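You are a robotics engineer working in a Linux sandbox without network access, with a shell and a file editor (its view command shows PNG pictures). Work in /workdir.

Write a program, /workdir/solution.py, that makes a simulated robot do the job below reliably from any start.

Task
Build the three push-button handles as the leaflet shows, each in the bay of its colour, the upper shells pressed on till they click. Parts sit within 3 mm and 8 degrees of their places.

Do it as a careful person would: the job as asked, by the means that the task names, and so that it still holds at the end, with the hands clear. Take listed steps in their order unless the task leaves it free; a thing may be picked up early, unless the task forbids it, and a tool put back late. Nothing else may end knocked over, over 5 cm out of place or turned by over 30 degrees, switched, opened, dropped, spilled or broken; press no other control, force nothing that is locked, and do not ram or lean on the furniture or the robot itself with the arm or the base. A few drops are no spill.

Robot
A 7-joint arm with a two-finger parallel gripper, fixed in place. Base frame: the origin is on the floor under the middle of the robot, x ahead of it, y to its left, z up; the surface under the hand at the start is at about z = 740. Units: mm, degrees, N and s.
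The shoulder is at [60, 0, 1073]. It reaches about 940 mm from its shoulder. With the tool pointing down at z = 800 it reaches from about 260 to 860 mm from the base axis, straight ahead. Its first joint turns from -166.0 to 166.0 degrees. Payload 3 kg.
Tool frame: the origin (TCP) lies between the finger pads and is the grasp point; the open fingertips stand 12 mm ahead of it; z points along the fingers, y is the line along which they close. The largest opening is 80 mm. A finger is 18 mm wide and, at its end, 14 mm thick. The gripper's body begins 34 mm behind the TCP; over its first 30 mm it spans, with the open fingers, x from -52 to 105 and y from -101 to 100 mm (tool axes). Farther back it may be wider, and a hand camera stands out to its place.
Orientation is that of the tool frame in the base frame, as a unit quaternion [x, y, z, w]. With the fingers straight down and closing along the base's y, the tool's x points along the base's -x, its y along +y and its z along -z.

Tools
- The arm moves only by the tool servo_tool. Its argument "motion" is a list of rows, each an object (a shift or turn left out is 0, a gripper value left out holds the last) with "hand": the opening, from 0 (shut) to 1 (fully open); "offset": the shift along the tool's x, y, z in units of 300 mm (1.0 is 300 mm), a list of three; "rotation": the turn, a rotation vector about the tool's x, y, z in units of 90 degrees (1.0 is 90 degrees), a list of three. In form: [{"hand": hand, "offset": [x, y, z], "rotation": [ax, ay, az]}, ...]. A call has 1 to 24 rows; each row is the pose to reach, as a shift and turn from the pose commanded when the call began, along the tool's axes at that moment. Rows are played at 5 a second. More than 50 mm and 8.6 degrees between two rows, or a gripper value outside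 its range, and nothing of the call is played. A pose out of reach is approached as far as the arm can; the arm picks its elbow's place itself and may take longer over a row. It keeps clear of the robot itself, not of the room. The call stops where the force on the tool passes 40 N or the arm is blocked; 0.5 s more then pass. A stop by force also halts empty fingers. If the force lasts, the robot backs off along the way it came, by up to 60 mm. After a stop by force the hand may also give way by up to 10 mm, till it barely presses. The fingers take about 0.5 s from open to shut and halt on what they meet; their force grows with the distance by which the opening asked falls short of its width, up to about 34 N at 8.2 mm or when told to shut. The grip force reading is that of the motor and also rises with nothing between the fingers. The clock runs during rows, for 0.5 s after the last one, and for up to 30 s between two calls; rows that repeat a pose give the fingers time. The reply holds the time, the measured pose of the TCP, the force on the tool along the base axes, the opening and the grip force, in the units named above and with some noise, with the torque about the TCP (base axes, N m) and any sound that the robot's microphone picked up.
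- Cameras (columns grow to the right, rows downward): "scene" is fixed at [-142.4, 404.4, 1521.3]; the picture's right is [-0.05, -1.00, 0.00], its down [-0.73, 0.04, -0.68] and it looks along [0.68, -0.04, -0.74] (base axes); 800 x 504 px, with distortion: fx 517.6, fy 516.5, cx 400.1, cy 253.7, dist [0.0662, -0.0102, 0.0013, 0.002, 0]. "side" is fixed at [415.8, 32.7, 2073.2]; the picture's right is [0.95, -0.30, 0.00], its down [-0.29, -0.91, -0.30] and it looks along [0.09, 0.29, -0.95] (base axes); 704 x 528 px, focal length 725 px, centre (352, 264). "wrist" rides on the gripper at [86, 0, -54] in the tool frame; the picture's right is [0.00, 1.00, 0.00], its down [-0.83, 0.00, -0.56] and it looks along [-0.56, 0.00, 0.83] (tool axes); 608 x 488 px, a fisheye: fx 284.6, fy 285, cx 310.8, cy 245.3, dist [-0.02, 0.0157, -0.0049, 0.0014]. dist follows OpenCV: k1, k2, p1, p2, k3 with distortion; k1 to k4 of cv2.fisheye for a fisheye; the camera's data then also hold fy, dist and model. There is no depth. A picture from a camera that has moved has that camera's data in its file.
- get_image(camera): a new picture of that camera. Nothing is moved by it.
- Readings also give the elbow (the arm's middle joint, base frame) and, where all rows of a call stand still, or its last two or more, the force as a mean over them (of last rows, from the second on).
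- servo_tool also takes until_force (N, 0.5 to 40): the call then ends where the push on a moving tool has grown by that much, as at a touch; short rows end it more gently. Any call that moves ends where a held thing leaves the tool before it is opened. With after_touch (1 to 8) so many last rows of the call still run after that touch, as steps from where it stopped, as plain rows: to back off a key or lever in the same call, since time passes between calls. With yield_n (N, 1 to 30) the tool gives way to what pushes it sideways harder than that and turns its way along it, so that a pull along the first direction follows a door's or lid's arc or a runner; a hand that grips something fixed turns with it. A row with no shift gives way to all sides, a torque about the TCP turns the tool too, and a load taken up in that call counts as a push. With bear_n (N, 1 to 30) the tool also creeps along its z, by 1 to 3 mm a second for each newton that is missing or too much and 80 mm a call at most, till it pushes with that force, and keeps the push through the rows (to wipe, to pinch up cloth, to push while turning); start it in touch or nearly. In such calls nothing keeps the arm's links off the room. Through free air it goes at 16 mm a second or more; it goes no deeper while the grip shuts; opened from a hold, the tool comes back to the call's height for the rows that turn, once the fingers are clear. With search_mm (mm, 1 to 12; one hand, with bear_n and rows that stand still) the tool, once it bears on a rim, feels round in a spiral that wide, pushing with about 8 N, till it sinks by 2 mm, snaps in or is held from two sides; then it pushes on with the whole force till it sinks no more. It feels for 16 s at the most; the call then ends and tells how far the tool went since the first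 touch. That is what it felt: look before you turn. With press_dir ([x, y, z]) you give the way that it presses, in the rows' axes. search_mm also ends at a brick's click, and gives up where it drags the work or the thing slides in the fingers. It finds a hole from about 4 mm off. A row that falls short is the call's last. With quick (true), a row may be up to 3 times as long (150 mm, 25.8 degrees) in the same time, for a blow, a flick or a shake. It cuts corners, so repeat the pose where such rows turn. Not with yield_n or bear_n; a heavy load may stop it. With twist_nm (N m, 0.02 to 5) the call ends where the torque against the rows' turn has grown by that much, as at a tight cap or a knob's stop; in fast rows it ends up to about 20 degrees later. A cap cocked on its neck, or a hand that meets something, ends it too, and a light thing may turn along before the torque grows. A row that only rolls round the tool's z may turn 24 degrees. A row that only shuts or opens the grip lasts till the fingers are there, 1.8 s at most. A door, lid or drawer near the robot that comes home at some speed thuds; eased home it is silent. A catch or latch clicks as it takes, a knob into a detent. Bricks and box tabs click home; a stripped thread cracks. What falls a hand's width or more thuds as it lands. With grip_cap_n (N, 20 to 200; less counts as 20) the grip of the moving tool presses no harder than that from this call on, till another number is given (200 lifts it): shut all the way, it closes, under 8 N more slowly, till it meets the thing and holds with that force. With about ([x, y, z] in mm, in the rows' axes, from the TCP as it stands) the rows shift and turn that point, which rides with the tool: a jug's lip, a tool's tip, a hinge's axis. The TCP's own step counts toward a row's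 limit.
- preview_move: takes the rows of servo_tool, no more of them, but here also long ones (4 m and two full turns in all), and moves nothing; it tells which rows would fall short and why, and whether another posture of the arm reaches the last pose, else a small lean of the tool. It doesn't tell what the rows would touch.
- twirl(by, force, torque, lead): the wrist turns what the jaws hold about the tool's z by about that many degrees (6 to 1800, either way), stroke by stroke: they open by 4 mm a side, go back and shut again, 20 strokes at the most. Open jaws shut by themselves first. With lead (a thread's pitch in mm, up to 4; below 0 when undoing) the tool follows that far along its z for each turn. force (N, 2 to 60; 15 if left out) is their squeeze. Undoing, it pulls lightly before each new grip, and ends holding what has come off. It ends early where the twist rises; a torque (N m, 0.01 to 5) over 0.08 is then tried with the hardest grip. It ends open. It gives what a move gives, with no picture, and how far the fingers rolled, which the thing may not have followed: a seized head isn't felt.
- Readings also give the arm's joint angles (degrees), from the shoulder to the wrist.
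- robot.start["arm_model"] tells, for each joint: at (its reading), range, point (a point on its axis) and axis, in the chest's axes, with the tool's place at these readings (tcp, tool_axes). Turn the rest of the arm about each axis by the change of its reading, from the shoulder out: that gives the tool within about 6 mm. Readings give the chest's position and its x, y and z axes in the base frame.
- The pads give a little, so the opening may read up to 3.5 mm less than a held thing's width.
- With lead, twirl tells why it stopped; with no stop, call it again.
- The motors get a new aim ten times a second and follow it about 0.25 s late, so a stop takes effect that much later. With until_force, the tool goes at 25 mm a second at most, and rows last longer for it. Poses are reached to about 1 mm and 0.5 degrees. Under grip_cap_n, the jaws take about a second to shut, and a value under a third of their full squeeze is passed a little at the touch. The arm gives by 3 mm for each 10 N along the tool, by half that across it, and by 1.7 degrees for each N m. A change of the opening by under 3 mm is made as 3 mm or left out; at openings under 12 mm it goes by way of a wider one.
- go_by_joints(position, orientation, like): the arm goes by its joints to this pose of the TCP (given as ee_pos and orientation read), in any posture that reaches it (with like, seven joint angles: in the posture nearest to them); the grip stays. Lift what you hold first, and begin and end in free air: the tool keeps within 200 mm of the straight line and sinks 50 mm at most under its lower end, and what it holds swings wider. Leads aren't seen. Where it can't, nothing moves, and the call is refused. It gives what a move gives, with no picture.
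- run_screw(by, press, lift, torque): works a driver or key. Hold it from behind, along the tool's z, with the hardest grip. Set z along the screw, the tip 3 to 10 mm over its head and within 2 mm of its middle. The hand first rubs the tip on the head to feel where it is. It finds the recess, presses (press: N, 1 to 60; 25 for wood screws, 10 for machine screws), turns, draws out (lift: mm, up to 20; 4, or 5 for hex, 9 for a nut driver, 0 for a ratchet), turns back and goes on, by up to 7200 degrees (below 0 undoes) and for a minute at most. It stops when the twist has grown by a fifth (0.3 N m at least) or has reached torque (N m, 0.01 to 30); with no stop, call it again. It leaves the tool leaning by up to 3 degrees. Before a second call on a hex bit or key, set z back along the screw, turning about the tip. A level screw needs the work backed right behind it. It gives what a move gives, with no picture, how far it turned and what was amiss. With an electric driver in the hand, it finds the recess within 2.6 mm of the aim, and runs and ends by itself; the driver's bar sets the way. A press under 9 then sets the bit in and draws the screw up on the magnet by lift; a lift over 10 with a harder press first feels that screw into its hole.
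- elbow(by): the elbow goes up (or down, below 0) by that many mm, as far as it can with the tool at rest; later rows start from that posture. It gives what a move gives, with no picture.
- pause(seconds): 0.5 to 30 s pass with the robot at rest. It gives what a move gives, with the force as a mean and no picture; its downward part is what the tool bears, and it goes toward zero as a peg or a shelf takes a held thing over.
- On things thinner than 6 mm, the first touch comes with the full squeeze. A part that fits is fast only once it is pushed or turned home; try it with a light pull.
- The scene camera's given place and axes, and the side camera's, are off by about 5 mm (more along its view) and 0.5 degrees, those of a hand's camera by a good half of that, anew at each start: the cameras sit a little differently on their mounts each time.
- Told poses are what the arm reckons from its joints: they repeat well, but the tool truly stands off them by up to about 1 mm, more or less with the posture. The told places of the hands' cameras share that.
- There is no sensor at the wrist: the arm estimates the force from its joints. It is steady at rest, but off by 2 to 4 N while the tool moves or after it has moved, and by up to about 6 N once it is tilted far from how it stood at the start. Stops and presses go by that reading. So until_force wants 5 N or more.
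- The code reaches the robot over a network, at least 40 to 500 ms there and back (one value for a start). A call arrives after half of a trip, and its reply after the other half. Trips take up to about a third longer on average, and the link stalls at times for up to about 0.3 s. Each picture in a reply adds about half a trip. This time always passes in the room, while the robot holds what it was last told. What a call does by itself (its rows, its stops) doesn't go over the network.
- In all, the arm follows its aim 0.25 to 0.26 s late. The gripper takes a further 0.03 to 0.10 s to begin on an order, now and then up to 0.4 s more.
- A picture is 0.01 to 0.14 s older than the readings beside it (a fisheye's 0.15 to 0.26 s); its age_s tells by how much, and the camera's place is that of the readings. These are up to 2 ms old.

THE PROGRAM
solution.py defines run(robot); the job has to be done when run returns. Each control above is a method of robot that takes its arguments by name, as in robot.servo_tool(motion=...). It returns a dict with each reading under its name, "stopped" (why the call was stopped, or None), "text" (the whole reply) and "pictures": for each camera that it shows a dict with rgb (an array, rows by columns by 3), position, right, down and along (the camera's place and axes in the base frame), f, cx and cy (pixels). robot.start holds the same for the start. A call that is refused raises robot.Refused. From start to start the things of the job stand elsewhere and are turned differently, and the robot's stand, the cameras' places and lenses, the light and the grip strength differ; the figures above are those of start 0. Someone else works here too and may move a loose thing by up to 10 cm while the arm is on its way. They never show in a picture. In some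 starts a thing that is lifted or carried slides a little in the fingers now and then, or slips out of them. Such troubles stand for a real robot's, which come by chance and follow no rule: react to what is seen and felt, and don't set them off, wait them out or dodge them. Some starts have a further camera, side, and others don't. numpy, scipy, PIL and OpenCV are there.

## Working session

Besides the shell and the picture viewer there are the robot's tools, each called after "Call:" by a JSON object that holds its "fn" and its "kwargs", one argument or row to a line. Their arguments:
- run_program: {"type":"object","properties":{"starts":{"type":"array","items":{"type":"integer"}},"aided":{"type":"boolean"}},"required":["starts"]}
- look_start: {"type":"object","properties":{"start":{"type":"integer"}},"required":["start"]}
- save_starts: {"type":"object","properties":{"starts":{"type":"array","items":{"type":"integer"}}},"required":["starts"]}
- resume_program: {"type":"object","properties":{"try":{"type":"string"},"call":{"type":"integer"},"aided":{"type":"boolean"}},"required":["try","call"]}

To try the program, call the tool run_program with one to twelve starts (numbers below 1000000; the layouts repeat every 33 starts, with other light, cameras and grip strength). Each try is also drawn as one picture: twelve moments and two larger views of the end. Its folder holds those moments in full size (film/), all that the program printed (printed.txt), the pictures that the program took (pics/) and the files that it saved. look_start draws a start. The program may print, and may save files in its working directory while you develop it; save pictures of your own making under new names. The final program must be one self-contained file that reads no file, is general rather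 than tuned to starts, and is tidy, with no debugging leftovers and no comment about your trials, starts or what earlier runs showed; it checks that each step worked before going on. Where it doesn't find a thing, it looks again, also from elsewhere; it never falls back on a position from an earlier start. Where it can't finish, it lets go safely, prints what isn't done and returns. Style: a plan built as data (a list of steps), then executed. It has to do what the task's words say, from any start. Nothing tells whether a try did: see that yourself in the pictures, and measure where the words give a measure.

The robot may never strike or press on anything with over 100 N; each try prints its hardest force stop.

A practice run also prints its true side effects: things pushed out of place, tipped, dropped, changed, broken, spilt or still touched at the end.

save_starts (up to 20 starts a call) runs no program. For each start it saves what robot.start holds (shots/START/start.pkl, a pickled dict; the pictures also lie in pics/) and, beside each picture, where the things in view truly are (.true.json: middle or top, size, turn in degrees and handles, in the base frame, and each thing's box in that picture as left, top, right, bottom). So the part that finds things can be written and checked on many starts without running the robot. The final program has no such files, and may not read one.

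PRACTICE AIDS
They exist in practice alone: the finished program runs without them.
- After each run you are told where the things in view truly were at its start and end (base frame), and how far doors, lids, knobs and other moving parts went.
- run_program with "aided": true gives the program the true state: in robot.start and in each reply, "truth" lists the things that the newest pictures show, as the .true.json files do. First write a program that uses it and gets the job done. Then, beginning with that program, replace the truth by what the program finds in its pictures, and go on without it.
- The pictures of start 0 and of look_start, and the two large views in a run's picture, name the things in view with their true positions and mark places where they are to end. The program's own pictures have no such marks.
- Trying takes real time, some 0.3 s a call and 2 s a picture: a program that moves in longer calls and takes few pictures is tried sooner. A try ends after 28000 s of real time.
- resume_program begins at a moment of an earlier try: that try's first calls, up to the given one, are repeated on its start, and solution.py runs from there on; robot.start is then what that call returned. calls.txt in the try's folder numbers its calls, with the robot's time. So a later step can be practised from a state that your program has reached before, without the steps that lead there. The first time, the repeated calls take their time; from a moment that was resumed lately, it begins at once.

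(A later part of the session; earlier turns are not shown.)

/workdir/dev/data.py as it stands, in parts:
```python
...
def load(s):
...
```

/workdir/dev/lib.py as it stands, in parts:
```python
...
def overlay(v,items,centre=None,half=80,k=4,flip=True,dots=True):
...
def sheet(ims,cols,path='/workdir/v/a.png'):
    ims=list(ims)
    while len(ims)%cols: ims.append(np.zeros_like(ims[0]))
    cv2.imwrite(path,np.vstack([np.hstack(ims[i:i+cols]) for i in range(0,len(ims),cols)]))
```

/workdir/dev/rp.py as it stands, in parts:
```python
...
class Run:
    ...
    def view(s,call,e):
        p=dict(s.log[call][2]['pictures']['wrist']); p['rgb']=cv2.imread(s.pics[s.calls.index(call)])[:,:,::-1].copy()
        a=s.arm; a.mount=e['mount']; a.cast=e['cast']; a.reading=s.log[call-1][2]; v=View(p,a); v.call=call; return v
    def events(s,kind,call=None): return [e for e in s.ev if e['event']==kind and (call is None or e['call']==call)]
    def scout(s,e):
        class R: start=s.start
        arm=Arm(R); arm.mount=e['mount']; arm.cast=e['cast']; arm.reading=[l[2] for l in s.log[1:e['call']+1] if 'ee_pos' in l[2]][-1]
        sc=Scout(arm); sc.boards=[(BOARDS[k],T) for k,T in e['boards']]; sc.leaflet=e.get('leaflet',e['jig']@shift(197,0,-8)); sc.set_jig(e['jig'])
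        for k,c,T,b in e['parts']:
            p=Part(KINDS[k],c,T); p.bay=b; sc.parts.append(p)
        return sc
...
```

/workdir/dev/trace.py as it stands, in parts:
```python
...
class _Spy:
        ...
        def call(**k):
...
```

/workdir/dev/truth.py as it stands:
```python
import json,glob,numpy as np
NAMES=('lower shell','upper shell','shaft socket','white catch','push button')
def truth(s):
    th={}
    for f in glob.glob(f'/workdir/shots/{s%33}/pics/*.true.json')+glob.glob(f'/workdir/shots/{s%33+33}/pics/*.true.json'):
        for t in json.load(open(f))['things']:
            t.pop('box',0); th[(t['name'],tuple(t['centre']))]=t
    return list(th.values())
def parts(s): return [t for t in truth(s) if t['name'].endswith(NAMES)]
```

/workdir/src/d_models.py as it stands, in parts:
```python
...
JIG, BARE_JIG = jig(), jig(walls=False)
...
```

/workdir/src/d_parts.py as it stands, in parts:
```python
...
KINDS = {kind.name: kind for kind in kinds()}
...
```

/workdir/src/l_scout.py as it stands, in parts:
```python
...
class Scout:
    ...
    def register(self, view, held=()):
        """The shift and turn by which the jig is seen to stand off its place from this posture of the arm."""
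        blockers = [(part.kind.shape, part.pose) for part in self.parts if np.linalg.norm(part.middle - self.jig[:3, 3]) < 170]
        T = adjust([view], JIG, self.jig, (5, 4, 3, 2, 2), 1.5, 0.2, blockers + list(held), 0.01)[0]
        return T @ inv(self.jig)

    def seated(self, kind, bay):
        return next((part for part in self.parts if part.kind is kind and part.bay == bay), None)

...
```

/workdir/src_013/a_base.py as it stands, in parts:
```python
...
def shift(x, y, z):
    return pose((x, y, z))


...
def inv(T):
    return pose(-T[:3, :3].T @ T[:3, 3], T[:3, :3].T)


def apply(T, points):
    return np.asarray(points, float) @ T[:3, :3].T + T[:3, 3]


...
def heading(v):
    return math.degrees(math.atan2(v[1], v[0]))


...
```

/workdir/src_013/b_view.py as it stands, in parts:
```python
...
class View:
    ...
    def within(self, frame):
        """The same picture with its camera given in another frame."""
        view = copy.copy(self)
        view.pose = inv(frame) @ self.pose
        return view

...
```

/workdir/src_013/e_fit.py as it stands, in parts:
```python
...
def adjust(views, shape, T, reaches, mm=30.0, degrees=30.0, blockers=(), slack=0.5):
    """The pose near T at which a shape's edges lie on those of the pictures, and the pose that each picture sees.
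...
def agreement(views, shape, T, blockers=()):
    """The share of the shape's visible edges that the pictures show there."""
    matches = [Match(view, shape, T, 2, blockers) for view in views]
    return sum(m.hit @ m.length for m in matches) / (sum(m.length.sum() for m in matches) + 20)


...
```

```bash
cd /workdir; grep -v "identify POOR\|identify CLEAR\|identify fair" runs/014_start25/trace.txt | head -90 | cut -c1-190
```

```text
[0] ===== find the jig t=0
[21] find_jig [ 639.37 -125.97  748.97] yaw -0.1 tilt 0.0 (4.3s)
[21] ===== find the parts t=31
[87] search known 15 missing [] (47.6s)
[87] ===== feel the height of the jig t=133
[93]     servo_tool stop: stopped in row 6: touch [] z 11.8 F [0.9, 1.4, 0.4] gap 0.0
[94] feel_height -0.55 (0.4s)
[94] ===== clear the jig t=143
[94] choose_grasp catch direct False firm True w 16 open 26 lean 0 roll -0 yaw -165 tip [0.  0.  4.5] (2.2s)
[101] choose_grasp catch direct False firm True w 16 open 26 lean 0 roll -0 yaw -165 tip [0.  0.  4.5] (1.5s)
[106] take gap 15.7 (0.1s)
[109]     servo_tool stop: stopped in row 7: touch [] z 9.2 F [0.5, 0.5, 0.3] gap 15.7
[110] let_go catch at [-212.34 -165.27   -7.77] yaw 0.4 tilt 0.2 F [0.5, 0.7, 0.5] (0.0s)
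[111] choose_grasp socket direct False firm True w 36 open 46 lean 6 roll -6 yaw -148 tip [ 0. -3.  0.] (2.6s)
[118] choose_grasp socket direct False firm True w 36 open 46 lean 6 roll -6 yaw -149 tip [ 0. -3.  0.] (2.1s)
[123] take gap 35.3 (0.1s)
[129] let_go socket at [-274.62 -224.73    0.44] yaw 120.3 tilt 90.0 F [0.7, 1.4, 0.7] (0.0s)
[130] choose_grasp socket direct False firm True w 12 open 22 lean 10 roll -2 yaw -97 tip [-0.19  0.   -2.73] (4.0s)
[137] choose_grasp socket direct False firm True w 12 open 22 lean 18 roll -0 yaw -97 tip [ 0.18  0.   -4.4 ] (4.4s)
[142] take gap 11.2 (0.1s)
[147]     servo_tool stop: stopped in row 7: touch [] z 8.0 F [-0.5, 0.2, 0.5] gap 11.2
[148] let_go socket at [-154.97   30.16    0.56] yaw 90.1 tilt 4.8 F [-0.5, -0.1, -0.1] (0.0s)
[149] choose_grasp upper direct False firm False w 34 open 45 lean 49 roll 9 yaw 99 tip [-13.82   0.     7.51] (1.3s)
[158] choose_grasp NONE (1.2s)
[158] choose_grasp button direct False firm True w 14 open 24 lean 0 roll 0 yaw 99 tip [ 0.   0.  12.5] (3.3s)
[158] choose_grasp button direct False firm True w 14 open 24 lean 0 roll 0 yaw 99 tip [ 0.   0.  12.5] (3.1s)
[167] choose_grasp button direct False firm True w 14 open 24 lean 0 roll -0 yaw 102 tip [ 0.   0.  12.5] (4.1s)
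[172] take gap 12.8 (0.1s)
[176] let_go button at [-199.35  -89.45   -8.96] yaw -89.7 tilt 0.3 F [-0.2, 0.1, -0.9] (0.0s)
[177] choose_grasp NONE (1.2s)
[183] choose_grasp NONE (1.2s)
[183] choose_grasp socket direct False firm True w 12 open 22 lean 4 roll -0 yaw 90 tip [ 1.74  0.   -4.46] (2.9s)
[183] choose_grasp socket direct False firm True w 12 open 22 lean 4 roll -0 yaw 90 tip [ 1.74  0.   -4.46] (2.9s)
[190] choose_grasp socket direct False firm True w 12 open 22 lean 4 roll -0 yaw 90 tip [ 1.74  0.   -4.46] (3.0s)
[195] take gap 11.2 (0.1s)
[198]     servo_tool stop: stopped in row 7: touch [] z 7.6 F [0.6, 0.7, -0.6] gap 11.2
[199] let_go socket at [-154.98   29.69   -0.25] yaw 90.3 tilt 5.2 F [0.5, 0.7, -0.6] (0.0s)
[200] choose_grasp NONE (1.2s)
[206] choose_grasp NONE (1.3s)
[206] choose_grasp socket direct False firm True w 12 open 22 lean 6 roll -0 yaw 90 tip [10. -0. -4.] (3.2s)
[206] choose_grasp socket direct False firm True w 12 open 22 lean 6 roll -0 yaw 90 tip [10. -0. -4.] (3.0s)
[213] choose_grasp socket direct False firm True w 12 open 22 lean 6 roll 0 yaw 89 tip [10. -0. -4.] (3.1s)
[218] take gap 11.2 (0.1s)
[221]     servo_tool stop: stopped in row 7: touch [] z 7.2 F [-1.1, 0.3, 0.1] gap 11.2
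[222] let_go socket at [-155.01   29.78    0.12] yaw 90.2 tilt 4.9 F [-1.0, 0.4, 0.2] (0.0s)
[223] choose_grasp NONE (1.2s)
[229] choose_grasp NONE (1.2s)
[229] choose_grasp socket direct False firm True w 12 open 22 lean 6 roll 0 yaw 90 tip [1. 0. 0.] (3.0s)
[229] choose_grasp socket direct False firm True w 12 open 22 lean 6 roll 0 yaw 90 tip [1. 0. 0.] (3.1s)
[236] choose_grasp socket direct False firm True w 12 open 22 lean 6 roll 0 yaw 90 tip [1. 0. 0.] (2.8s)
[241] take gap 11.0 (0.1s)
[244]     servo_tool stop: stopped in row 7: touch [] z 12.1 F [1.3, 0.9, -0.4] gap 11.0
[245] let_go socket at [-154.86   29.51   -0.38] yaw 90.1 tilt 5.1 F [1.4, 1.3, -0.4] (0.0s)
[246] choose_grasp NONE (1.3s)
[252] choose_grasp NONE (0.8s)
[252] choose_grasp socket direct False firm True w 12 open 22 lean 4 roll -0 yaw 90 tip [16.69 -0.   -2.84] (2.2s)
[252] choose_grasp socket direct False firm True w 12 open 22 lean 4 roll -0 yaw 90 tip [16.69 -0.   -2.84] (3.3s)
[259] choose_grasp socket direct False firm True w 12 open 22 lean 4 roll -0 yaw 89 tip [16.69 -0.   -2.84] (3.1s)
[264] take gap 11.2 (0.1s)
[268] let_go socket at [-154.84   30.07   -1.19] yaw 89.9 tilt 4.9 F [-0.4, 0.2, -0.5] (0.0s)
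[269] choose_grasp NONE (1.3s)
[275] choose_grasp NONE (0.9s)
[275] choose_grasp socket direct False firm True w 12 open 22 lean 24 roll -0 yaw 90 tip [10.7 -0.   0.4] (2.7s)
[275] choose_grasp socket direct False firm True w 12 open 22 lean 24 roll -0 yaw 90 tip [10.7 -0.   0.4] (2.8s)
[284] choose_grasp socket direct False firm True w 12 open 22 lean 34 roll -0 yaw 90 tip [10.52 -0.    1.56] (2.5s)
[289] take gap 11.2 (0.1s)
[293] let_go socket at [-154.85   30.16   -0.63] yaw 90.3 tilt 5.2 F [0.9, 0.8, -0.8] (0.0s)
[294] choose_grasp NONE (1.3s)
[302] choose_grasp NONE (1.3s)
[302] choose_grasp socket direct False firm True w 36 open 46 lean 6 roll -6 yaw -180 tip [ 0. -3.  0.] (3.2s)
[302] choose_grasp socket direct False firm True w 36 open 46 lean 6 roll -6 yaw -180 tip [ 0. -3.  0.] (3.1s)
[309] choose_grasp socket direct False firm True w 36 open 46 lean 6 roll -6 yaw 179 tip [ 0. -2.  0.] (2.9s)
[314] take gap 35.3 (0.1s)
[317]     servo_tool stop: stopped in row 7: touch [] z 10.8 F [0.3, 0.8, 1.7] gap 35.3
[318] let_go socket at [-155.31   29.98    0.19] yaw 90.0 tilt 90.3 F [0.4, 1.3, -0.1] (0.0s)
[319] choose_grasp NONE (1.3s)
[325] choose_grasp NONE (1.3s)
[325] choose_grasp socket direct False firm True w 12 open 22 lean 36 roll 0 yaw -90 tip [0.4  0.   0.23] (1.3s)
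[325] choose_grasp socket direct False firm True w 12 open 22 lean 36 roll 0 yaw -90 tip [0.4  0.   0.23] (1.4s)
[334] choose_grasp socket direct False firm True w 12 open 22 lean 36 roll -0 yaw -90 tip [0.4  0.   0.23] (3.1s)
[339] take gap 11.2 (0.1s)
[342]     servo_tool stop: stopped in row 7: touch [] z 9.6 F [-0.6, 0.8, 1.0] gap 11.2
[343] let_go socket at [-155.12   30.05   -0.38] yaw 90.3 tilt 174.8 F [-0.7, 0.7, 1.0] (0.0s)
[344] choose_grasp NONE (1.2s)
[352] choose_grasp upper direct False firm True w 34 open 38 lean 18 roll -18 yaw -85 tip [12.    0.    4.75] (0.3s)
[356] choose_grasp upper direct False firm True w 34 open 38 lean 19 roll 19 yaw 94 tip [18.   -0.    4.75] (0.3s)
[360] choose_grasp NONE (1.3s)
[360] choose_grasp socket direct False firm True w 12 open 22 lean 4 roll 0 yaw 90 tip [10.08 -0.    0.06] (3.2s)
[360] choose_grasp socket direct False firm True w 12 open 22 lean 4 roll 0 yaw 90 tip [10.08 -0.    0.06] (3.2s)
[367] choose_grasp socket direct False firm True w 12 open 22 lean 4 roll -0 yaw 90 tip [10.08 -0.    0.06] (3.1s)
```

View /workdir/runs/014_start25/film.png

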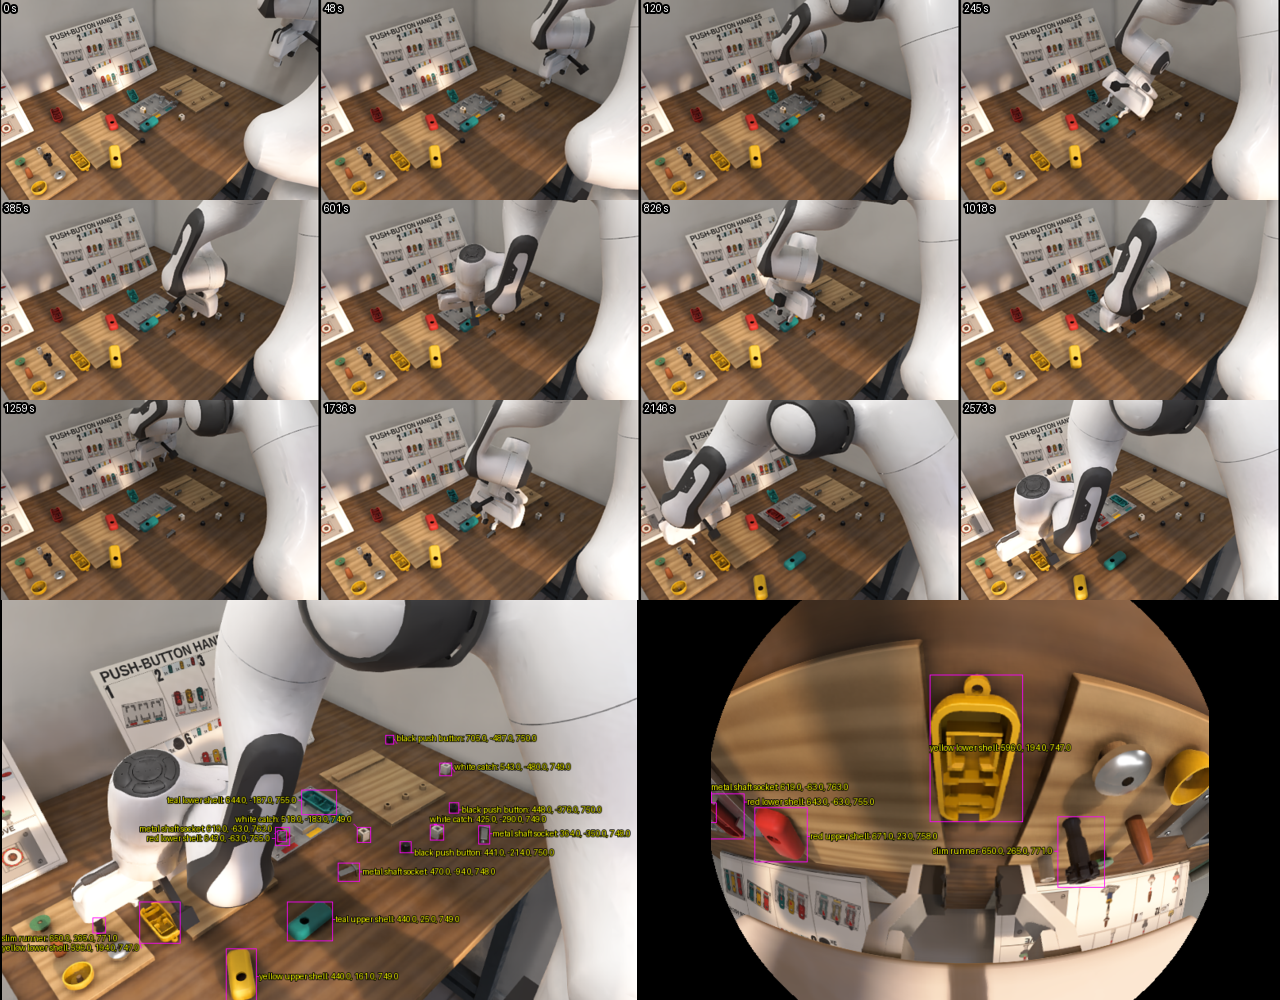

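```bash
cd /workdir; grep -v "identify POOR\|identify CLEAR" runs/014_start26/trace.txt | sed -n '/socket in the teal/,/catch in the red/p' | cut -c1-190 | head -50; echo; grep -v "identify POOR" runs/014_start26/trace.txt | sed -n '/check the yellow/,$p' | grep -v "identify CLEAR\|choose_grasp" | cut -c1-190 | head -70
```

```text
[276] ===== fit the socket in the teal bay t=539
[330] search known 15 missing [] (18.7s)
[330] STUCK the part is not to be seen
[331] ===== fit the socket in the teal bay t=643
[331] choose_grasp socket direct True firm True w 12 open 22 lean 12 roll -1 yaw -153 tip [0.52 0.   2.43] (0.3s)
[338] choose_grasp socket direct True firm True w 12 open 22 lean 12 roll 1 yaw -153 tip [0.52 0.   2.43] (0.3s)
[343] take gap 10.8 (0.1s)
[348] see_hold socket True moved [-0.03 -0.2   0.45] rot [0.09 0.95 0.  ] agree 0.58 gap 10.8 (0.0s)
[348] register [ 0.22 -0.03  0.27] yaw 0.10 (0.1s)
[351]     servo_tool stop: stopped in row 7: touch [] z 29.3 F [-1.1, -1.9, 1.5] gap 10.8
[351] sink socket True off [ 0.16  0.35 -0.12] calls 2 (0.0s)
[352] let_go socket at [-20.82 -62.31  14.82] yaw 0.2 tilt 0.2 F [-1.0, -1.9, 1.1] (0.0s)
[358] measure socket teal off [-0.02  0.36 -0.06] yaw 0.1 tilt 1.3 agree [0.69] (0.1s)
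[358] ===== fit the catch in the red bay t=688

[612] ===== check the yellow bay t=1165
[618] measure button yellow off [-0.31  0.05  0.48] yaw -1.0 tilt 0.8 agree [0.55] (0.1s)
[618] measure socket yellow off [-1.28 -0.52  3.39] yaw -0.6 tilt 3.9 agree [0.36] (0.1s)
[624] measure socket yellow off [-0.76 -1.85  1.43] yaw -3.5 tilt 4.5 agree [0.35] (0.1s)
[642] search known 15 missing [] (13.7s)
[642] lose socket at [560.69 383.54 763.31] (14.3s)
[642] STUCK the part is not where it was expected
[643] ===== check the yellow bay t=1228
[657] take gap 10.8 (0.1s)
[660] see_hold socket True moved [-0.   -0.05  0.51] rot [-0.3  -0.62 -0.1 ] agree 0.49 gap 10.8 (0.0s)
[660] register [-0.2  -0.44 -0.32] yaw -0.04 (0.1s)
[663]     servo_tool stop: stopped in row 8: touch [] z 30.8 F [-0.7, -1.0, 0.7] gap 10.8
[663] sink socket True off [-0.1  -0.16  2.14] calls 2 (0.0s)
[664] let_go socket at [-21.24  -0.47  16.71] yaw -0.0 tilt 0.2 F [-0.8, -1.0, 0.8] (0.0s)
[670] measure button yellow off [-0.67  0.21  0.25] yaw 1.2 tilt 0.7 agree [0.58] (0.0s)
[670] measure socket yellow off [-0.51  0.02  1.89] yaw 1.2 tilt 2.3 agree [0.66] (0.1s)
[676] measure button yellow off [-0.63  0.01  0.59] yaw -1.7 tilt 0.6 agree [0.57] (0.1s)
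[676] measure socket yellow off [-0.88  0.22  0.14] yaw 1.0 tilt 2.4 agree [0.5] (0.1s)
[676] ===== check the teal bay t=1278
[682] measure button teal off [-0.19 -0.07  0.47] yaw -0.7 tilt 0.8 agree [0.55] (0.1s)
[682] measure socket teal off [-0.97  0.11  1.76] yaw -0.4 tilt 4.3 agree [0.58] (0.1s)
[682] ===== put on and press the red upper shell t=1288
[696] take gap 32.9 (0.1s)
[701] see_hold upper True moved [ 0.02 -0.   -0.  ] rot [ 0.56 -0.74 -0.26] agree 0.54 gap 32.9 (0.1s)
[701] register [ 0.01 -0.16 -0.14] yaw 0.05 (0.1s)
[706] sink upper True off [ 0.61 -0.41  0.96] calls 4 (0.0s)
[707] let_go upper at [-0.2  62.33 13.37] yaw 0.2 tilt 0.2 F [-1.0, -1.5, 1.7] (0.0s)
[713] measure upper red off [0.05 0.34 1.54] yaw 0.1 tilt 0.7 agree [0.49] (0.1s)
[713] measure button red off [-0.01 -0.1   0.13] yaw 0.4 tilt 1.3 agree [0.55] (0.1s)
[718]     servo_tool stop: stopped in row 18: touch ['heard: snap'] z 42.1 F [-2.4, -3.0, 3.1] gap 0.0
[719] ===== put on and press the yellow upper shell t=1354
[731] take gap 32.9 (0.1s)
[734] see_hold upper True moved [-0.08 -0.04  1.01] rot [ 0.15 -1.16  0.11] agree 0.71 gap 32.9 (0.0s)
[734] register [-0.12 -0.2  -0.31] yaw 0.06 (0.1s)
[739] sink upper True off [ 0.42 -0.05  0.79] calls 4 (0.0s)
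[740] let_go upper at [ 0.21 -0.27 13.46] yaw 0.1 tilt 0.4 F [-0.9, -1.7, 0.9] (0.0s)
[746] measure upper yellow off [-0.68 -0.08  1.15] yaw 0.1 tilt 0.6 agree [0.63] (0.1s)
[746] measure button yellow off [-1.12  0.5  -0.36] yaw 0.1 tilt 2.0 agree [0.61] (0.1s)
[751]     servo_tool stop: stopped in row 18: touch ['heard: snap'] z 41.8 F [-2.5, -2.6, 4.1] gap 0.0
[752] ===== put on and press the teal upper shell t=1413
[766] take gap 33.1 (0.1s)
[772] let_go upper at [-155.61  224.81   -2.74] yaw 15.2 tilt 4.9 F [-0.3, -2.2, 2.8] (0.0s)
[787] take gap 32.9 (0.1s)
[792] see_hold upper True moved [-0.54 -0.01  0.74] rot [-0.05 -0.86  0.07] agree 0.67 gap 32.9 (0.0s)
[792] register [ 0.39 -0.15  0.05] yaw 0.06 (0.1s)
[797] sink upper True off [0.69 0.16 0.32] calls 4 (0.0s)
[798] let_go upper at [  0.48 -62.75  13.48] yaw 0.0 tilt 0.1 F [-0.8, -1.6, -0.2] (0.0s)
[804] measure upper teal off [-0.47 -0.25  0.53] yaw -0.2 tilt 0.5 agree [0.62] (0.1s)
[804] measure button teal off [-0.63 -0.4  -1.37] yaw 0.0 tilt 1.2 agree [0.35] (0.1s)
[812] measure button teal off [-1.56  1.81 -0.02] yaw 0.1 tilt 6.8 agree [0.49] (0.1s)
[844] search known 14 missing [(None, 'button')] (16.5s)
[858] search known 14 missing [(None, 'button')] (3.9s)
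[882] search known 14 missing [(None, 'button')] (11.9s)
[900] search known 14 missing [(None, 'button')] (7.4s)
[974] search known 14 missing [(None, 'button')] (40.4s)
[974] lose button at [627.7  363.69 772.31] (87.4s)
[974] STUCK the part is not where it was expected
[975] ===== put on and press the teal upper shell t=1836
[1057] search known 14 missing [(None, 'button')] (37.2s)
[1057] STUCK the part is not to be seen
[1134] search known 14 missing [(None, 'button')] (38.9s)
[1134] ===== put on and press the teal upper shell t=2145
[1220] search known 14 missing [(None, 'button')] (42.7s)
[1220] STUCK the part is not to be seen
[1220] ===== put on and press the teal upper shell t=2321
[1304] search known 14 missing [(None, 'button')] (34.3s)
[1304] STUCK the part is not to be seen
[1388] search known 14 missing [(None, 'button')] (42.5s)
[1388] ===== put on and press the teal upper shell t=2655
[1474] search known 14 missing [(None, 'button')] (32.1s)
```

```bash
cd /workdir; cat > dev/t35.py <<'E'
from rp import *
from truth import *
for d in sorted(glob.glob('/workdir/runs/01[34]_*')):
    r=Run(d.split('/')[-1]); e=r.events('grasp')[0]; out=[]
    for q in parts(r.number):
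        if 'socket' in q['name']:
            c=[T for k,_,T,b in e['parts'] if k=='socket' and np.linalg.norm(T[:3,3]-q['centre'])<6]
            if c: out.append((round((heading(c[0][:3,0])-90-q['yaw_deg' if 'yaw_deg' in q else [k for k in q if 'turn' in k or 'yaw' in k][0]]+180)%360-180),q['size']))
    print(d[-11:],out)
print(q)
jigs=pickle.load(open('/workdir/dev/jigs.pkl','rb'))
E
export OMP_NUM_THREADS=1 OPENBLAS_NUM_THREADS=1; python3 dev/t35.py; grep -h "let_go socket" runs/014_start{12,26}/trace.txt | cut -c1-100; python3 - <<'E'
import json,glob,collections,numpy as np
c=collections.Counter()
for f in glob.glob('/workdir/shots/*/pics/*.true.json'):
    for t in json.load(open(f))['things']: c[t['name']]+=1
print(c)
E
```

```text
/013_start0 [(3, [18.0, 36.0, 18.0]), (0, [18.0, 36.0, 18.0]), (0, [18.0, 36.0, 18.0])]
013_start16 [(0, [18.0, 36.0, 18.0]), (0, [18.0, 36.0, 18.0]), (0, [18.0, 36.0, 18.0])]
/013_start3 [(-1, [18.0, 36.0, 18.0]), (0, [18.0, 36.0, 18.0]), (-1, [18.0, 36.0, 18.0])]
/013_start7 [(0, [18.0, 36.0, 18.0]), (1, [18.0, 36.0, 18.0])]
014_start12 [(0, [18.0, 36.0, 18.0]), (90, [18.0, 36.0, 18.0]), (-1, [18.0, 36.0, 18.0])]
014_start22 [(0, [18.0, 36.0, 18.0]), (0, [18.0, 36.0, 18.0]), (0, [18.0, 36.0, 18.0])]
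014_start25 [(0, [18.0, 36.0, 18.0]), (0, [18.0, 36.0, 18.0]), (0, [18.0, 36.0, 18.0])]
014_start26 [(0, [18.0, 36.0, 18.0]), (0, [18.0, 36.0, 18.0])]
/014_start3 [(-1, [18.0, 36.0, 18.0]), (1, [18.0, 36.0, 18.0]), (-1, [18.0, 36.0, 18.0])]
/014_start7 [(0, [18.0, 36.0, 18.0]), (-1, [18.0, 36.0, 18.0]), (0, [18.0, 36.0, 18.0])]
{'name': 'teal upper shell', 'centre': [190.0, 471.0, 749.0], 'size': [34.0, 78.0, 18.0], 'yaw': -152.0, 'tilt': 0, 'foot_top_z': [740.0, 758.0]}
[257] let_go socket at [-21.28  63.1   13.72] yaw -0.2 tilt 0.1 F [0.4, -0.3, -2.5] (0.0s)
[282] let_go socket at [-20.6    0.48  15.23] yaw 0.0 tilt 0.1 F [0.5, -1.4, -1.2] (0.0s)
[309] let_go socket at [-20.58 -61.75  14.65] yaw -0.1 tilt 0.3 F [1.5, 0.0, -1.9] (0.0s)
[224] let_go socket at [-169.71  -89.54    1.85] yaw 75.4 tilt 179.8 F [-0.8, -0.5, -0.3] (0.0s)
[245] let_go socket at [-20.96  62.05  13.37] yaw -0.2 tilt 179.8 F [-1.4, -0.8, 0.8] (0.0s)
[270] let_go socket at [-20.52   0.36  13.86] yaw -0.1 tilt 0.2 F [-0.4, -1.4, 0.7] (0.0s)
[352] let_go socket at [-20.82 -62.31  14.82] yaw 0.2 tilt 0.2 F [-1.0, -1.9, 1.1] (0.0s)
[664] let_go socket at [-21.24  -0.47  16.71] yaw -0.0 tilt 0.2 F [-0.8, -1.0, 0.8] (0.0s)
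Counter({'metal shaft socket': 360, 'white catch': 360, 'black push button': 360, 'red lower shell': 120, 'yellow lower shell': 120, 'teal lower shell': 120, 'red upper shell': 120, 'yellow upper shell': 120, 'teal upper shell': 120, 'button board': 42, 'silver top cap': 33, 'shell board': 24})
```

```bash
cd /workdir; cat > dev/t36.py <<'E'
from rp import *
from truth import *
ims=[]
for n in ('014_start12','014_start26'):
    r=Run(n); 
    for q in parts(r.number):
        if 'socket' in q['name']:
            print(q)
            E=[e for e in r.events('identify') if e['found'][0]=='socket' and np.linalg.norm(e['found'][1][:3,3]-q['centre'])<6 and len(e['seeds'])]
            if E:
                e=E[0]; ims+=[overlay(r.view(c,e),[(KINDS['socket'].shape,e['found'][1])],half=60,k=2.6,dots=False) for c in e['views'][:2]]
sheet(ims,4)
E
export OMP_NUM_THREADS=1 OPENBLAS_NUM_THREADS=1; python3 dev/t36.py
```

```text
{'name': 'metal shaft socket', 'centre': [601.0, -195.0, 757.0], 'size': [18.0, 36.0, 18.0], 'yaw': -97.0, 'tilt': 6, 'foot_top_z': [746.0, 768.0]}
{'name': 'metal shaft socket', 'centre': [537.0, -196.0, 748.0], 'size': [18.0, 36.0, 18.0], 'yaw': 97.0, 'tilt': 90, 'foot_top_z': [737.0, 759.0]}
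{'name': 'metal shaft socket', 'centre': [805.0, -190.0, 748.0], 'size': [18.0, 36.0, 18.0], 'yaw': 176.0, 'tilt': 6, 'foot_top_z': [737.0, 759.0]}
{'name': 'metal shaft socket', 'centre': [812.0, 230.0, 755.0], 'size': [18.0, 36.0, 18.0], 'yaw': 58.0, 'tilt': 0, 'foot_top_z': [746.0, 764.0]}
{'name': 'metal shaft socket', 'centre': [798.0, 364.0, 753.0], 'size': [18.0, 36.0, 18.0], 'yaw': 4.0, 'tilt': 24, 'foot_top_z': [737.0, 768.0]}
{'name': 'metal shaft socket', 'centre': [661.0, 390.0, 760.0], 'size': [18.0, 36.0, 18.0], 'yaw': -50.0, 'tilt': 41, 'foot_top_z': [742.0, 778.0]}
```

View /workdir/v/a.png

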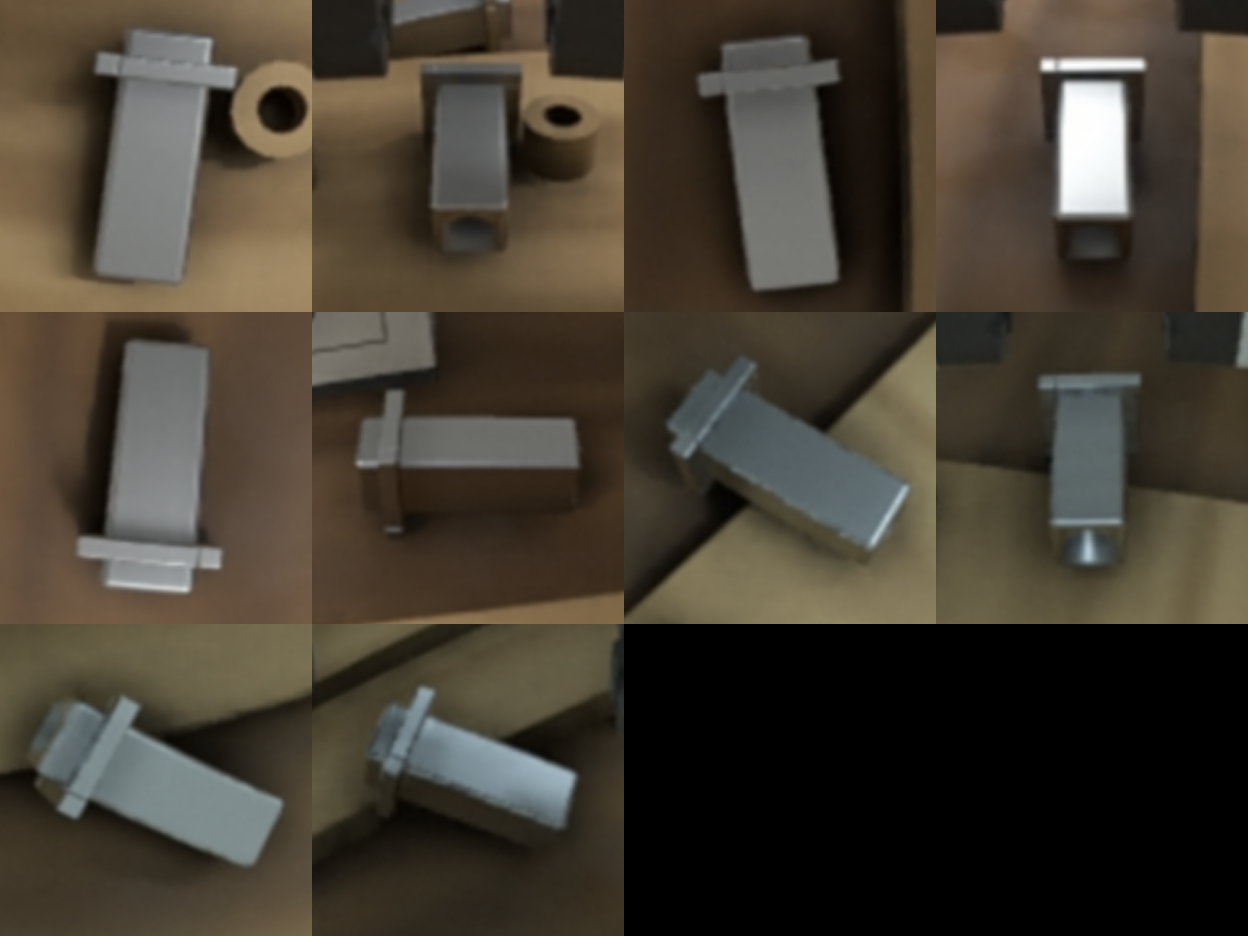

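```bash
cd /workdir; sed -n '1,/clear the jig/p' runs/014_start26/trace.txt | grep -v "identify POOR" | grep -v "upper\|lower" | cut -c1-170;  sed -n '/socket in the red/,/socket in the yellow/p' runs/014_start26/trace.txt | cut -c1-170;  sed -n '/socket in the teal/,/catch in the red/p' runs/014_start26/trace.txt | grep "socket" | cut -c1-170 | head; grep "^\[62[0-9]\]\|^\[81[0-9]\]\|^\[642" runs/014_start26/trace.txt | cut -c1-170; grep -h "measure button\|measure socket" runs/01[34]_*/trace.txt | awk '{a=$(NF-1); gsub(/[\[\]]/,"",a); print $3, int(a*20)/20}' | sort | uniq -c | tr '\n' ';'
```

```text
[0] ===== find the jig t=0
[21] find_jig [575.55 399.43 748.71] yaw 44.7 tilt 0.0 (7.8s)
[21] ===== find the parts t=42
[83] identify CLEAR None catch mid [691.3 423.2 750.5] r 987 e 0.73/0.67 p 0.89 b -32  yaw -137.2 tilt 0.0 views [75, 69, 63, 60] (2.2s)
[83] identify CLEAR None catch mid [890.8 245.1 750.3] r 708 e 0.67/0.54 p 0.86 b -32  yaw -94.3 tilt 0.0 views [66, 63, 39, 42] (1.7s)
[83] identify CLEAR None socket mid [797.4 364.  752.9] r 344 e 0.54/0.49 p 0.36 b 0  yaw 94.0 tilt 23.5 views [63, 66, 60, 42] (1.7s)
[83] identify CLEAR None button mid [471.3 286.3 750.3] r 245 e 0.62/0.55 p 0.39 b 0  yaw -150.0 tilt 0.0 views [45, 30, 33, 27] (1.2s)
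[83] identify CLEAR None button mid [523.3 307.2 749.5] r 283 e 0.58/0.34 p 0.37 b 0  yaw -83.6 tilt 107.0 views [45, 42, 30, 48] (1.5s)
[83] identify CLEAR None button mid [684.5 106.6 750.3] r 356 e 0.61/0.45 p 0.62 b 0  yaw 92.4 tilt 0.0 views [39, 42, 36, 33] (1.4s)
[83] identify CLEAR None socket mid [812.3 230.3 754.5] r 565 e 0.57/0.50 p 0.52 b 0  yaw 147.7 tilt 1.6 views [66, 63, 39, 42] (0.9s)
[83] identify CLEAR None catch mid [663.7 156.6 749. ] r 728 e 0.58/0.52 p 0.82 b 386  yaw -0.4 tilt 90.0 views [39, 42, 36, 33] (0.9s)
[117] search known 14 missing [(None, 'socket')] (51.8s)
[117] ===== feel the height of the jig t=248
[123]     servo_tool stop: stopped in row 8: touch [] z 11.8 F [-2.6, -0.9, 1.4] gap 0.0
[124] feel_height -0.40 (0.4s)
[124] ===== clear the jig t=265
[206] ===== fit the socket in the red bay t=411
[206] choose_grasp socket direct False firm False w 36 open 46 lean 17 roll 12 yaw 24 tip [-0.    3.42 -3.65] (0.7s)
[213] identify CLEAR None socket mid [796.8 364.  751.7] r 657 e 0.67/0.61 p 0.75 b 0  yaw 93.9 tilt 24.3 views [209, 213] (0.5s)
[213] choose_grasp socket direct False firm False w 36 open 46 lean 21 roll 13 yaw 12 tip [-0.    3.5   0.85] (0.7s)
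[218] take gap 35.5 (0.1s)
[223]     servo_tool stop: stopped in row 7: touch [] z 13.4 F [-0.7, -0.5, -0.3] gap 35.0
[224] let_go socket at [-169.71  -89.54    1.85] yaw 75.4 tilt 179.8 F [-0.8, -0.5, -0.3] (0.0s)
[225] choose_grasp socket direct True firm True w 12 open 22 lean 6 roll 0 yaw -60 tip [ 1.  0. -1.] (1.2s)
[233] identify CLEAR None socket mid [518.4 217.9 746.2] r 740 e 0.71/0.58 p 0.82 b 0  yaw 118.7 tilt 174.1 views [229, 233] (0.3s)
[233] choose_grasp socket direct True firm True w 12 open 22 lean 6 roll -0 yaw -61 tip [ 1.  0. -1.] (1.0s)
[238] take gap 10.8 (0.1s)
[241] see_hold socket True moved [ 0.51 -0.06  0.33] rot [0.08 1.7  0.11] agree 0.52 gap 10.8 (0.0s)
[241] register [-0.25 -0.57 -0.3 ] yaw -0.05 (0.1s)
[244] sink socket True off [ 0.35  0.19 -0.04] calls 2 (0.0s)
[245] let_go socket at [-20.96  62.05  13.37] yaw -0.2 tilt 179.8 F [-1.4, -0.8, 0.8] (0.0s)
[251] measure socket red off [0.02 0.36 0.04] yaw -0.1 tilt 178.6 agree [0.67] (0.1s)
[251] ===== fit the socket in the yellow bay t=492
[276] ===== fit the socket in the teal bay t=539
[330] identify CLEAR None socket mid [670.6 402.6 752. ] r 437 e 0.51/0.49 p 0.43 b 0  yaw 27.3 tilt 22.2 views [330, 327, 318, 312] (1.9s)
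[331] ===== fit the socket in the teal bay t=643
[331] choose_grasp socket direct True firm True w 12 open 22 lean 12 roll -1 yaw -153 tip [0.52 0.   2.43] (0.3s)
[338] identify CLEAR None socket mid [670.6 402.9 751.4] r 510 e 0.61/0.53 p 0.60 b 0  yaw 27.4 tilt 21.8 views [334, 338] (0.4s)
[338] choose_grasp socket direct True firm True w 12 open 22 lean 12 roll 1 yaw -153 tip [0.52 0.   2.43] (0.3s)
[348] see_hold socket True moved [-0.03 -0.2   0.45] rot [0.09 0.95 0.  ] agree 0.58 gap 10.8 (0.0s)
[351] sink socket True off [ 0.16  0.35 -0.12] calls 2 (0.0s)
[352] let_go socket at [-20.82 -62.31  14.82] yaw 0.2 tilt 0.2 F [-1.0, -1.9, 1.1] (0.0s)
[358] measure socket teal off [-0.02  0.36 -0.06] yaw 0.1 tilt 1.3 agree [0.69] (0.1s)
[624] measure socket yellow off [-0.76 -1.85  1.43] yaw -3.5 tilt 4.5 agree [0.35] (0.1s)
[624] identify POOR None socket mid [561.  382.8 765.7] r 145 e 0.38/0.28 p 0.16 b 0  yaw 44.1 tilt 5.9 views [618, 621, 624] (0.9s)
[642] identify CLEAR None socket mid [562.  384.6 759.9] r 462 e 0.56/0.45 p 0.67 b 0  yaw 43.7 tilt 5.9 views [639, 642] (1.7s)
[642] search known 15 missing [] (13.7s)
[642] lose socket at [560.69 383.54 763.31] (14.3s)
[642] STUCK the part is not where it was expected
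[812] measure button teal off [-1.56  1.81 -0.02] yaw 0.1 tilt 6.8 agree [0.49] (0.1s)
[812] identify POOR None button mid [627.2 355.9 772.1] r 8 e 0.39/0.00 p -0.51 b 0  yaw -36.3 tilt 48.1 views [804, 807, 812] (0.6s)
      1 button 0.35;      6 button 0.4;      7 button 0.45;      6 button 0.5;     23 button 0.55;     14 button 0.6;      4 button 0.65;      2 socket 0.35;      2 socket 0.45;      9 socket 0.5;     15 socket 0.55;     22 socket 0.6;     32 socket 0.65;     13 socket 0.7;      1 socket 0.75;
```

```bash
cd /workdir; cat > dev/t37.py <<'E'
# show the measure events: run call...
from rp import *
r=Run(sys.argv[1]); ims=[]
for c in sys.argv[2:]:
    e=r.events('measure',int(c))[-1]; sc=r.scout(e); kind=KINDS[e['part'][0]]
    for k in e['views']:
        v=r.view(k,e); v=v.within(sc.register(v)); ims.append(overlay(v,[(kind.shape,e['found'][0])],half=52,k=3))
sheet(ims,4)
E
export OMP_NUM_THREADS=1 OPENBLAS_NUM_THREADS=1; python3 dev/t37.py 014_start26 618 624 804 812
```

```text
(no output)
```

View /workdir/v/a.png

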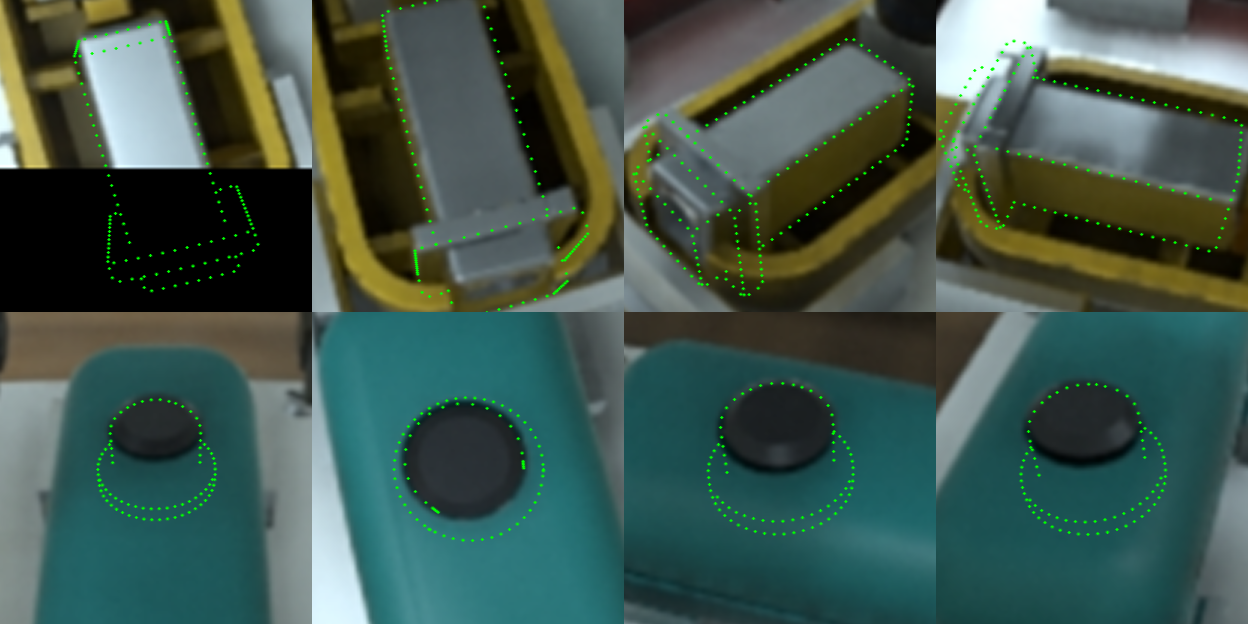

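```bash
cd /workdir; cat > dev/t38.py <<'E'
# seat test: tight and loose fits, on true cases and on bays where the part is absent
from rp import *
import collections
out=collections.defaultdict(list)
for d in sorted(glob.glob('/workdir/runs/01[34]_*')):
    r=Run(d.split('/')[-1]); seen=set()
    for e in r.events('measure'):
        sc=r.scout(e); bay=e['bay']; name=e['part'][0]; kind=KINDS[name]
        if name=='button' and sc.seated(KINDS['upper'],bay): continue
        V=[r.view(k,e) for k in e['views']]; V=[v.within(sc.register(v)) for v in V]
        order=list(KINDS); nxt=KINDS[order[order.index(name)+1]] if name!='upper' else None
        for k,tag in ((kind,'there'),(nxt,'absent')):
            if k is None or (tag=='absent' and sc.seated(k,bay)): continue
            seat=sc.seat(k,bay)
            blockers=[(JIG,sc.jig)]+[(o.kind.shape.screen if o.kind.name=='lower' else o.kind.shape,o.pose) for o in sc.parts if o.bay and not(o.kind is k and o.bay==bay)]
            up={'upper':1.5,'socket':0.5}.get(k.name,0)
            T=adjust(V,k.shape,shift(0,0,up)@seat,(3,2,2),0.7,1.0,blockers,0.2)[0]
            out[k.name,tag].append((agreement(V,k.shape,T,blockers),e['found'][1] if tag=='there' else 0,*apply(inv(seat),T[:3,3])))
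for k,v in sorted(out.items()):
    v=np.array(v); print(k,len(v),'tight',np.percentile(v[:,0],(0,5,50,95,100)),'loose',np.percentile(v[:,1],(0,5,50)),'off',v[:,2:].mean(0),v[:,2:].std(0))
E
export OMP_NUM_THREADS=1 OPENBLAS_NUM_THREADS=1; python3 dev/t38.py; sed -n '1,/clear the jig/p' runs/014_start26/trace.txt | grep "identify POOR" | cut -c1-150
```

```text
('button', 'absent') 23 tight [0.11 0.13 0.2  0.24 0.26] loose [0. 0. 0.] off [-0.05 -0.07 -0.03] [0.22 0.37 0.23]
('button', 'there') 42 tight [0.3  0.45 0.55 0.66 0.68] loose [0.41 0.47 0.57] off [-0.08  0.01 -0.09] [0.35 0.27 0.26]
('catch', 'absent') 25 tight [0.11 0.12 0.23 0.34 0.35] loose [0. 0. 0.] off [-0.35  0.01  0.36] [0.43 0.25 0.48]
('catch', 'there') 23 tight [0.49 0.5  0.62 0.69 0.72] loose [0.5  0.51 0.64] off [0.34 0.09 0.48] [0.38 0.32 0.24]
('lower', 'there') 28 tight [0.48 0.55 0.67 0.72 0.73] loose [0.55 0.56 0.68] off [ 0.03  0.11 -0.57] [0.13 0.27 0.24]
('socket', 'absent') 28 tight [0.13 0.15 0.19 0.26 0.29] loose [0. 0. 0.] off [-0.02  0.05  0.5 ] [0.26 0.16 0.41]
('socket', 'there') 96 tight [0.22 0.37 0.6  0.7  0.73] loose [0.35 0.5  0.64] off [ 0.04 -0.02  0.37] [0.32 0.32 0.6 ]
('upper', 'absent') 42 tight [0.19 0.2  0.28 0.34 0.38] loose [0. 0. 0.] off [ 0.05 -0.14  1.15] [0.19 0.17 0.48]
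('upper', 'there') 36 tight [0.29 0.33 0.49 0.66 0.69] loose [0.41 0.46 0.59] off [-0.01 -0.08  1.37] [0.36 0.24 0.45]
[75] identify POOR teal lower mid [506.4 736.7 750.7] r 806 e 0.27/0.36 p 0.74 b 0  yaw 37.7 tilt 11.1 views [54, 57, 51, 60] (2.3s)
[83] identify POOR None socket mid [663.  390.6 759.4] r 87 e 0.26/0.27 p 0.26 b 0  yaw 26.5 tilt 31.7 views [75, 69, 63, 42] (1.2s)
[83] identify POOR None socket mid [659.5 391.1 758.6] r 84 e 0.23/0.26 p 0.28 b 0  yaw 15.8 tilt 30.3 views [75, 72, 63, 42] (1.8s)
[83] identify POOR None socket mid [1020.6  299.   757.6] r -55 e 0.19/0.19 p -0.30 b 0  yaw 43.1 tilt 39.7 views [66, 63] (0.4s)
[83] identify POOR None button mid [769.9 175.8 749.3] r -238 e 0.09/0.10 p -0.68 b 0  yaw 19.4 tilt 47.0 views [39, 42, 36, 45] (1.1s)
[83] identify POOR None socket mid [576.6 832.6 759.2] r -15 e 0.29/0.11 p -0.32 b 0  yaw 27.1 tilt 45.3 views [54, 60] (0.4s)
[83] identify POOR None button mid [513.3 714.4 752.5] r -68 e 0.14/0.11 p -0.40 b 0  yaw 107.1 tilt 65.1 views [54, 57, 60, 51] (0.9s)
[83] identify POOR None socket mid [638.6 716.9 750.4] r -68 e 0.32/0.26 p -0.30 b 0  yaw -137.3 tilt 28.4 views [57, 72, 51] (0.7s)
[83] identify POOR None socket mid [970.5 259.9 756.5] r -67 e 0.22/0.15 p -0.30 b 0  yaw -167.7 tilt 41.6 views [66, 63] (0.4s)
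[83] identify POOR None button mid [542.  224.1 748.4] r -40 e 0.14/0.00 p -0.50 b 0  yaw 179.0 tilt 167.1 views [42, 45, 33, 30] (1.0s)
[83] identify POOR None button mid [374.4 533.3 756. ] r -17 e 0.37/0.30 p -0.67 b 0  yaw -124.8 tilt 55.3 views [51, 48, 24, 27] (1.2s)
[91] identify POOR None socket mid [660.2 389.6 758.5] r 238 e 0.37/0.22 p 0.38 b 0  yaw 25.6 tilt 32.7 views [88, 91] (1.1s)
[97] identify POOR None socket mid [659.9 389.5 757. ] r 211 e 0.35/0.19 p 0.37 b 0  yaw 25.3 tilt 32.0 views [94, 97] (0.9s)
[103] identify POOR None socket mid [373.8 543.1 766.3] r 12 e 0.42/0.00 p -0.47 b 0  yaw 7.0 tilt 92.6 views [100, 103] (1.1s)
[109] identify POOR None button mid [536.  228.1 749.9] r 4 e 0.30/0.00 p -0.31 b 0  yaw -14.2 tilt 75.7 views [106, 109] (1.0s)
[117] identify POOR None button mid [509.6 726.2 748.9] r -4 e 0.26/0.21 p -0.26 b 0  yaw 164.0 tilt 47.0 views [112, 117] (0.9s)
```

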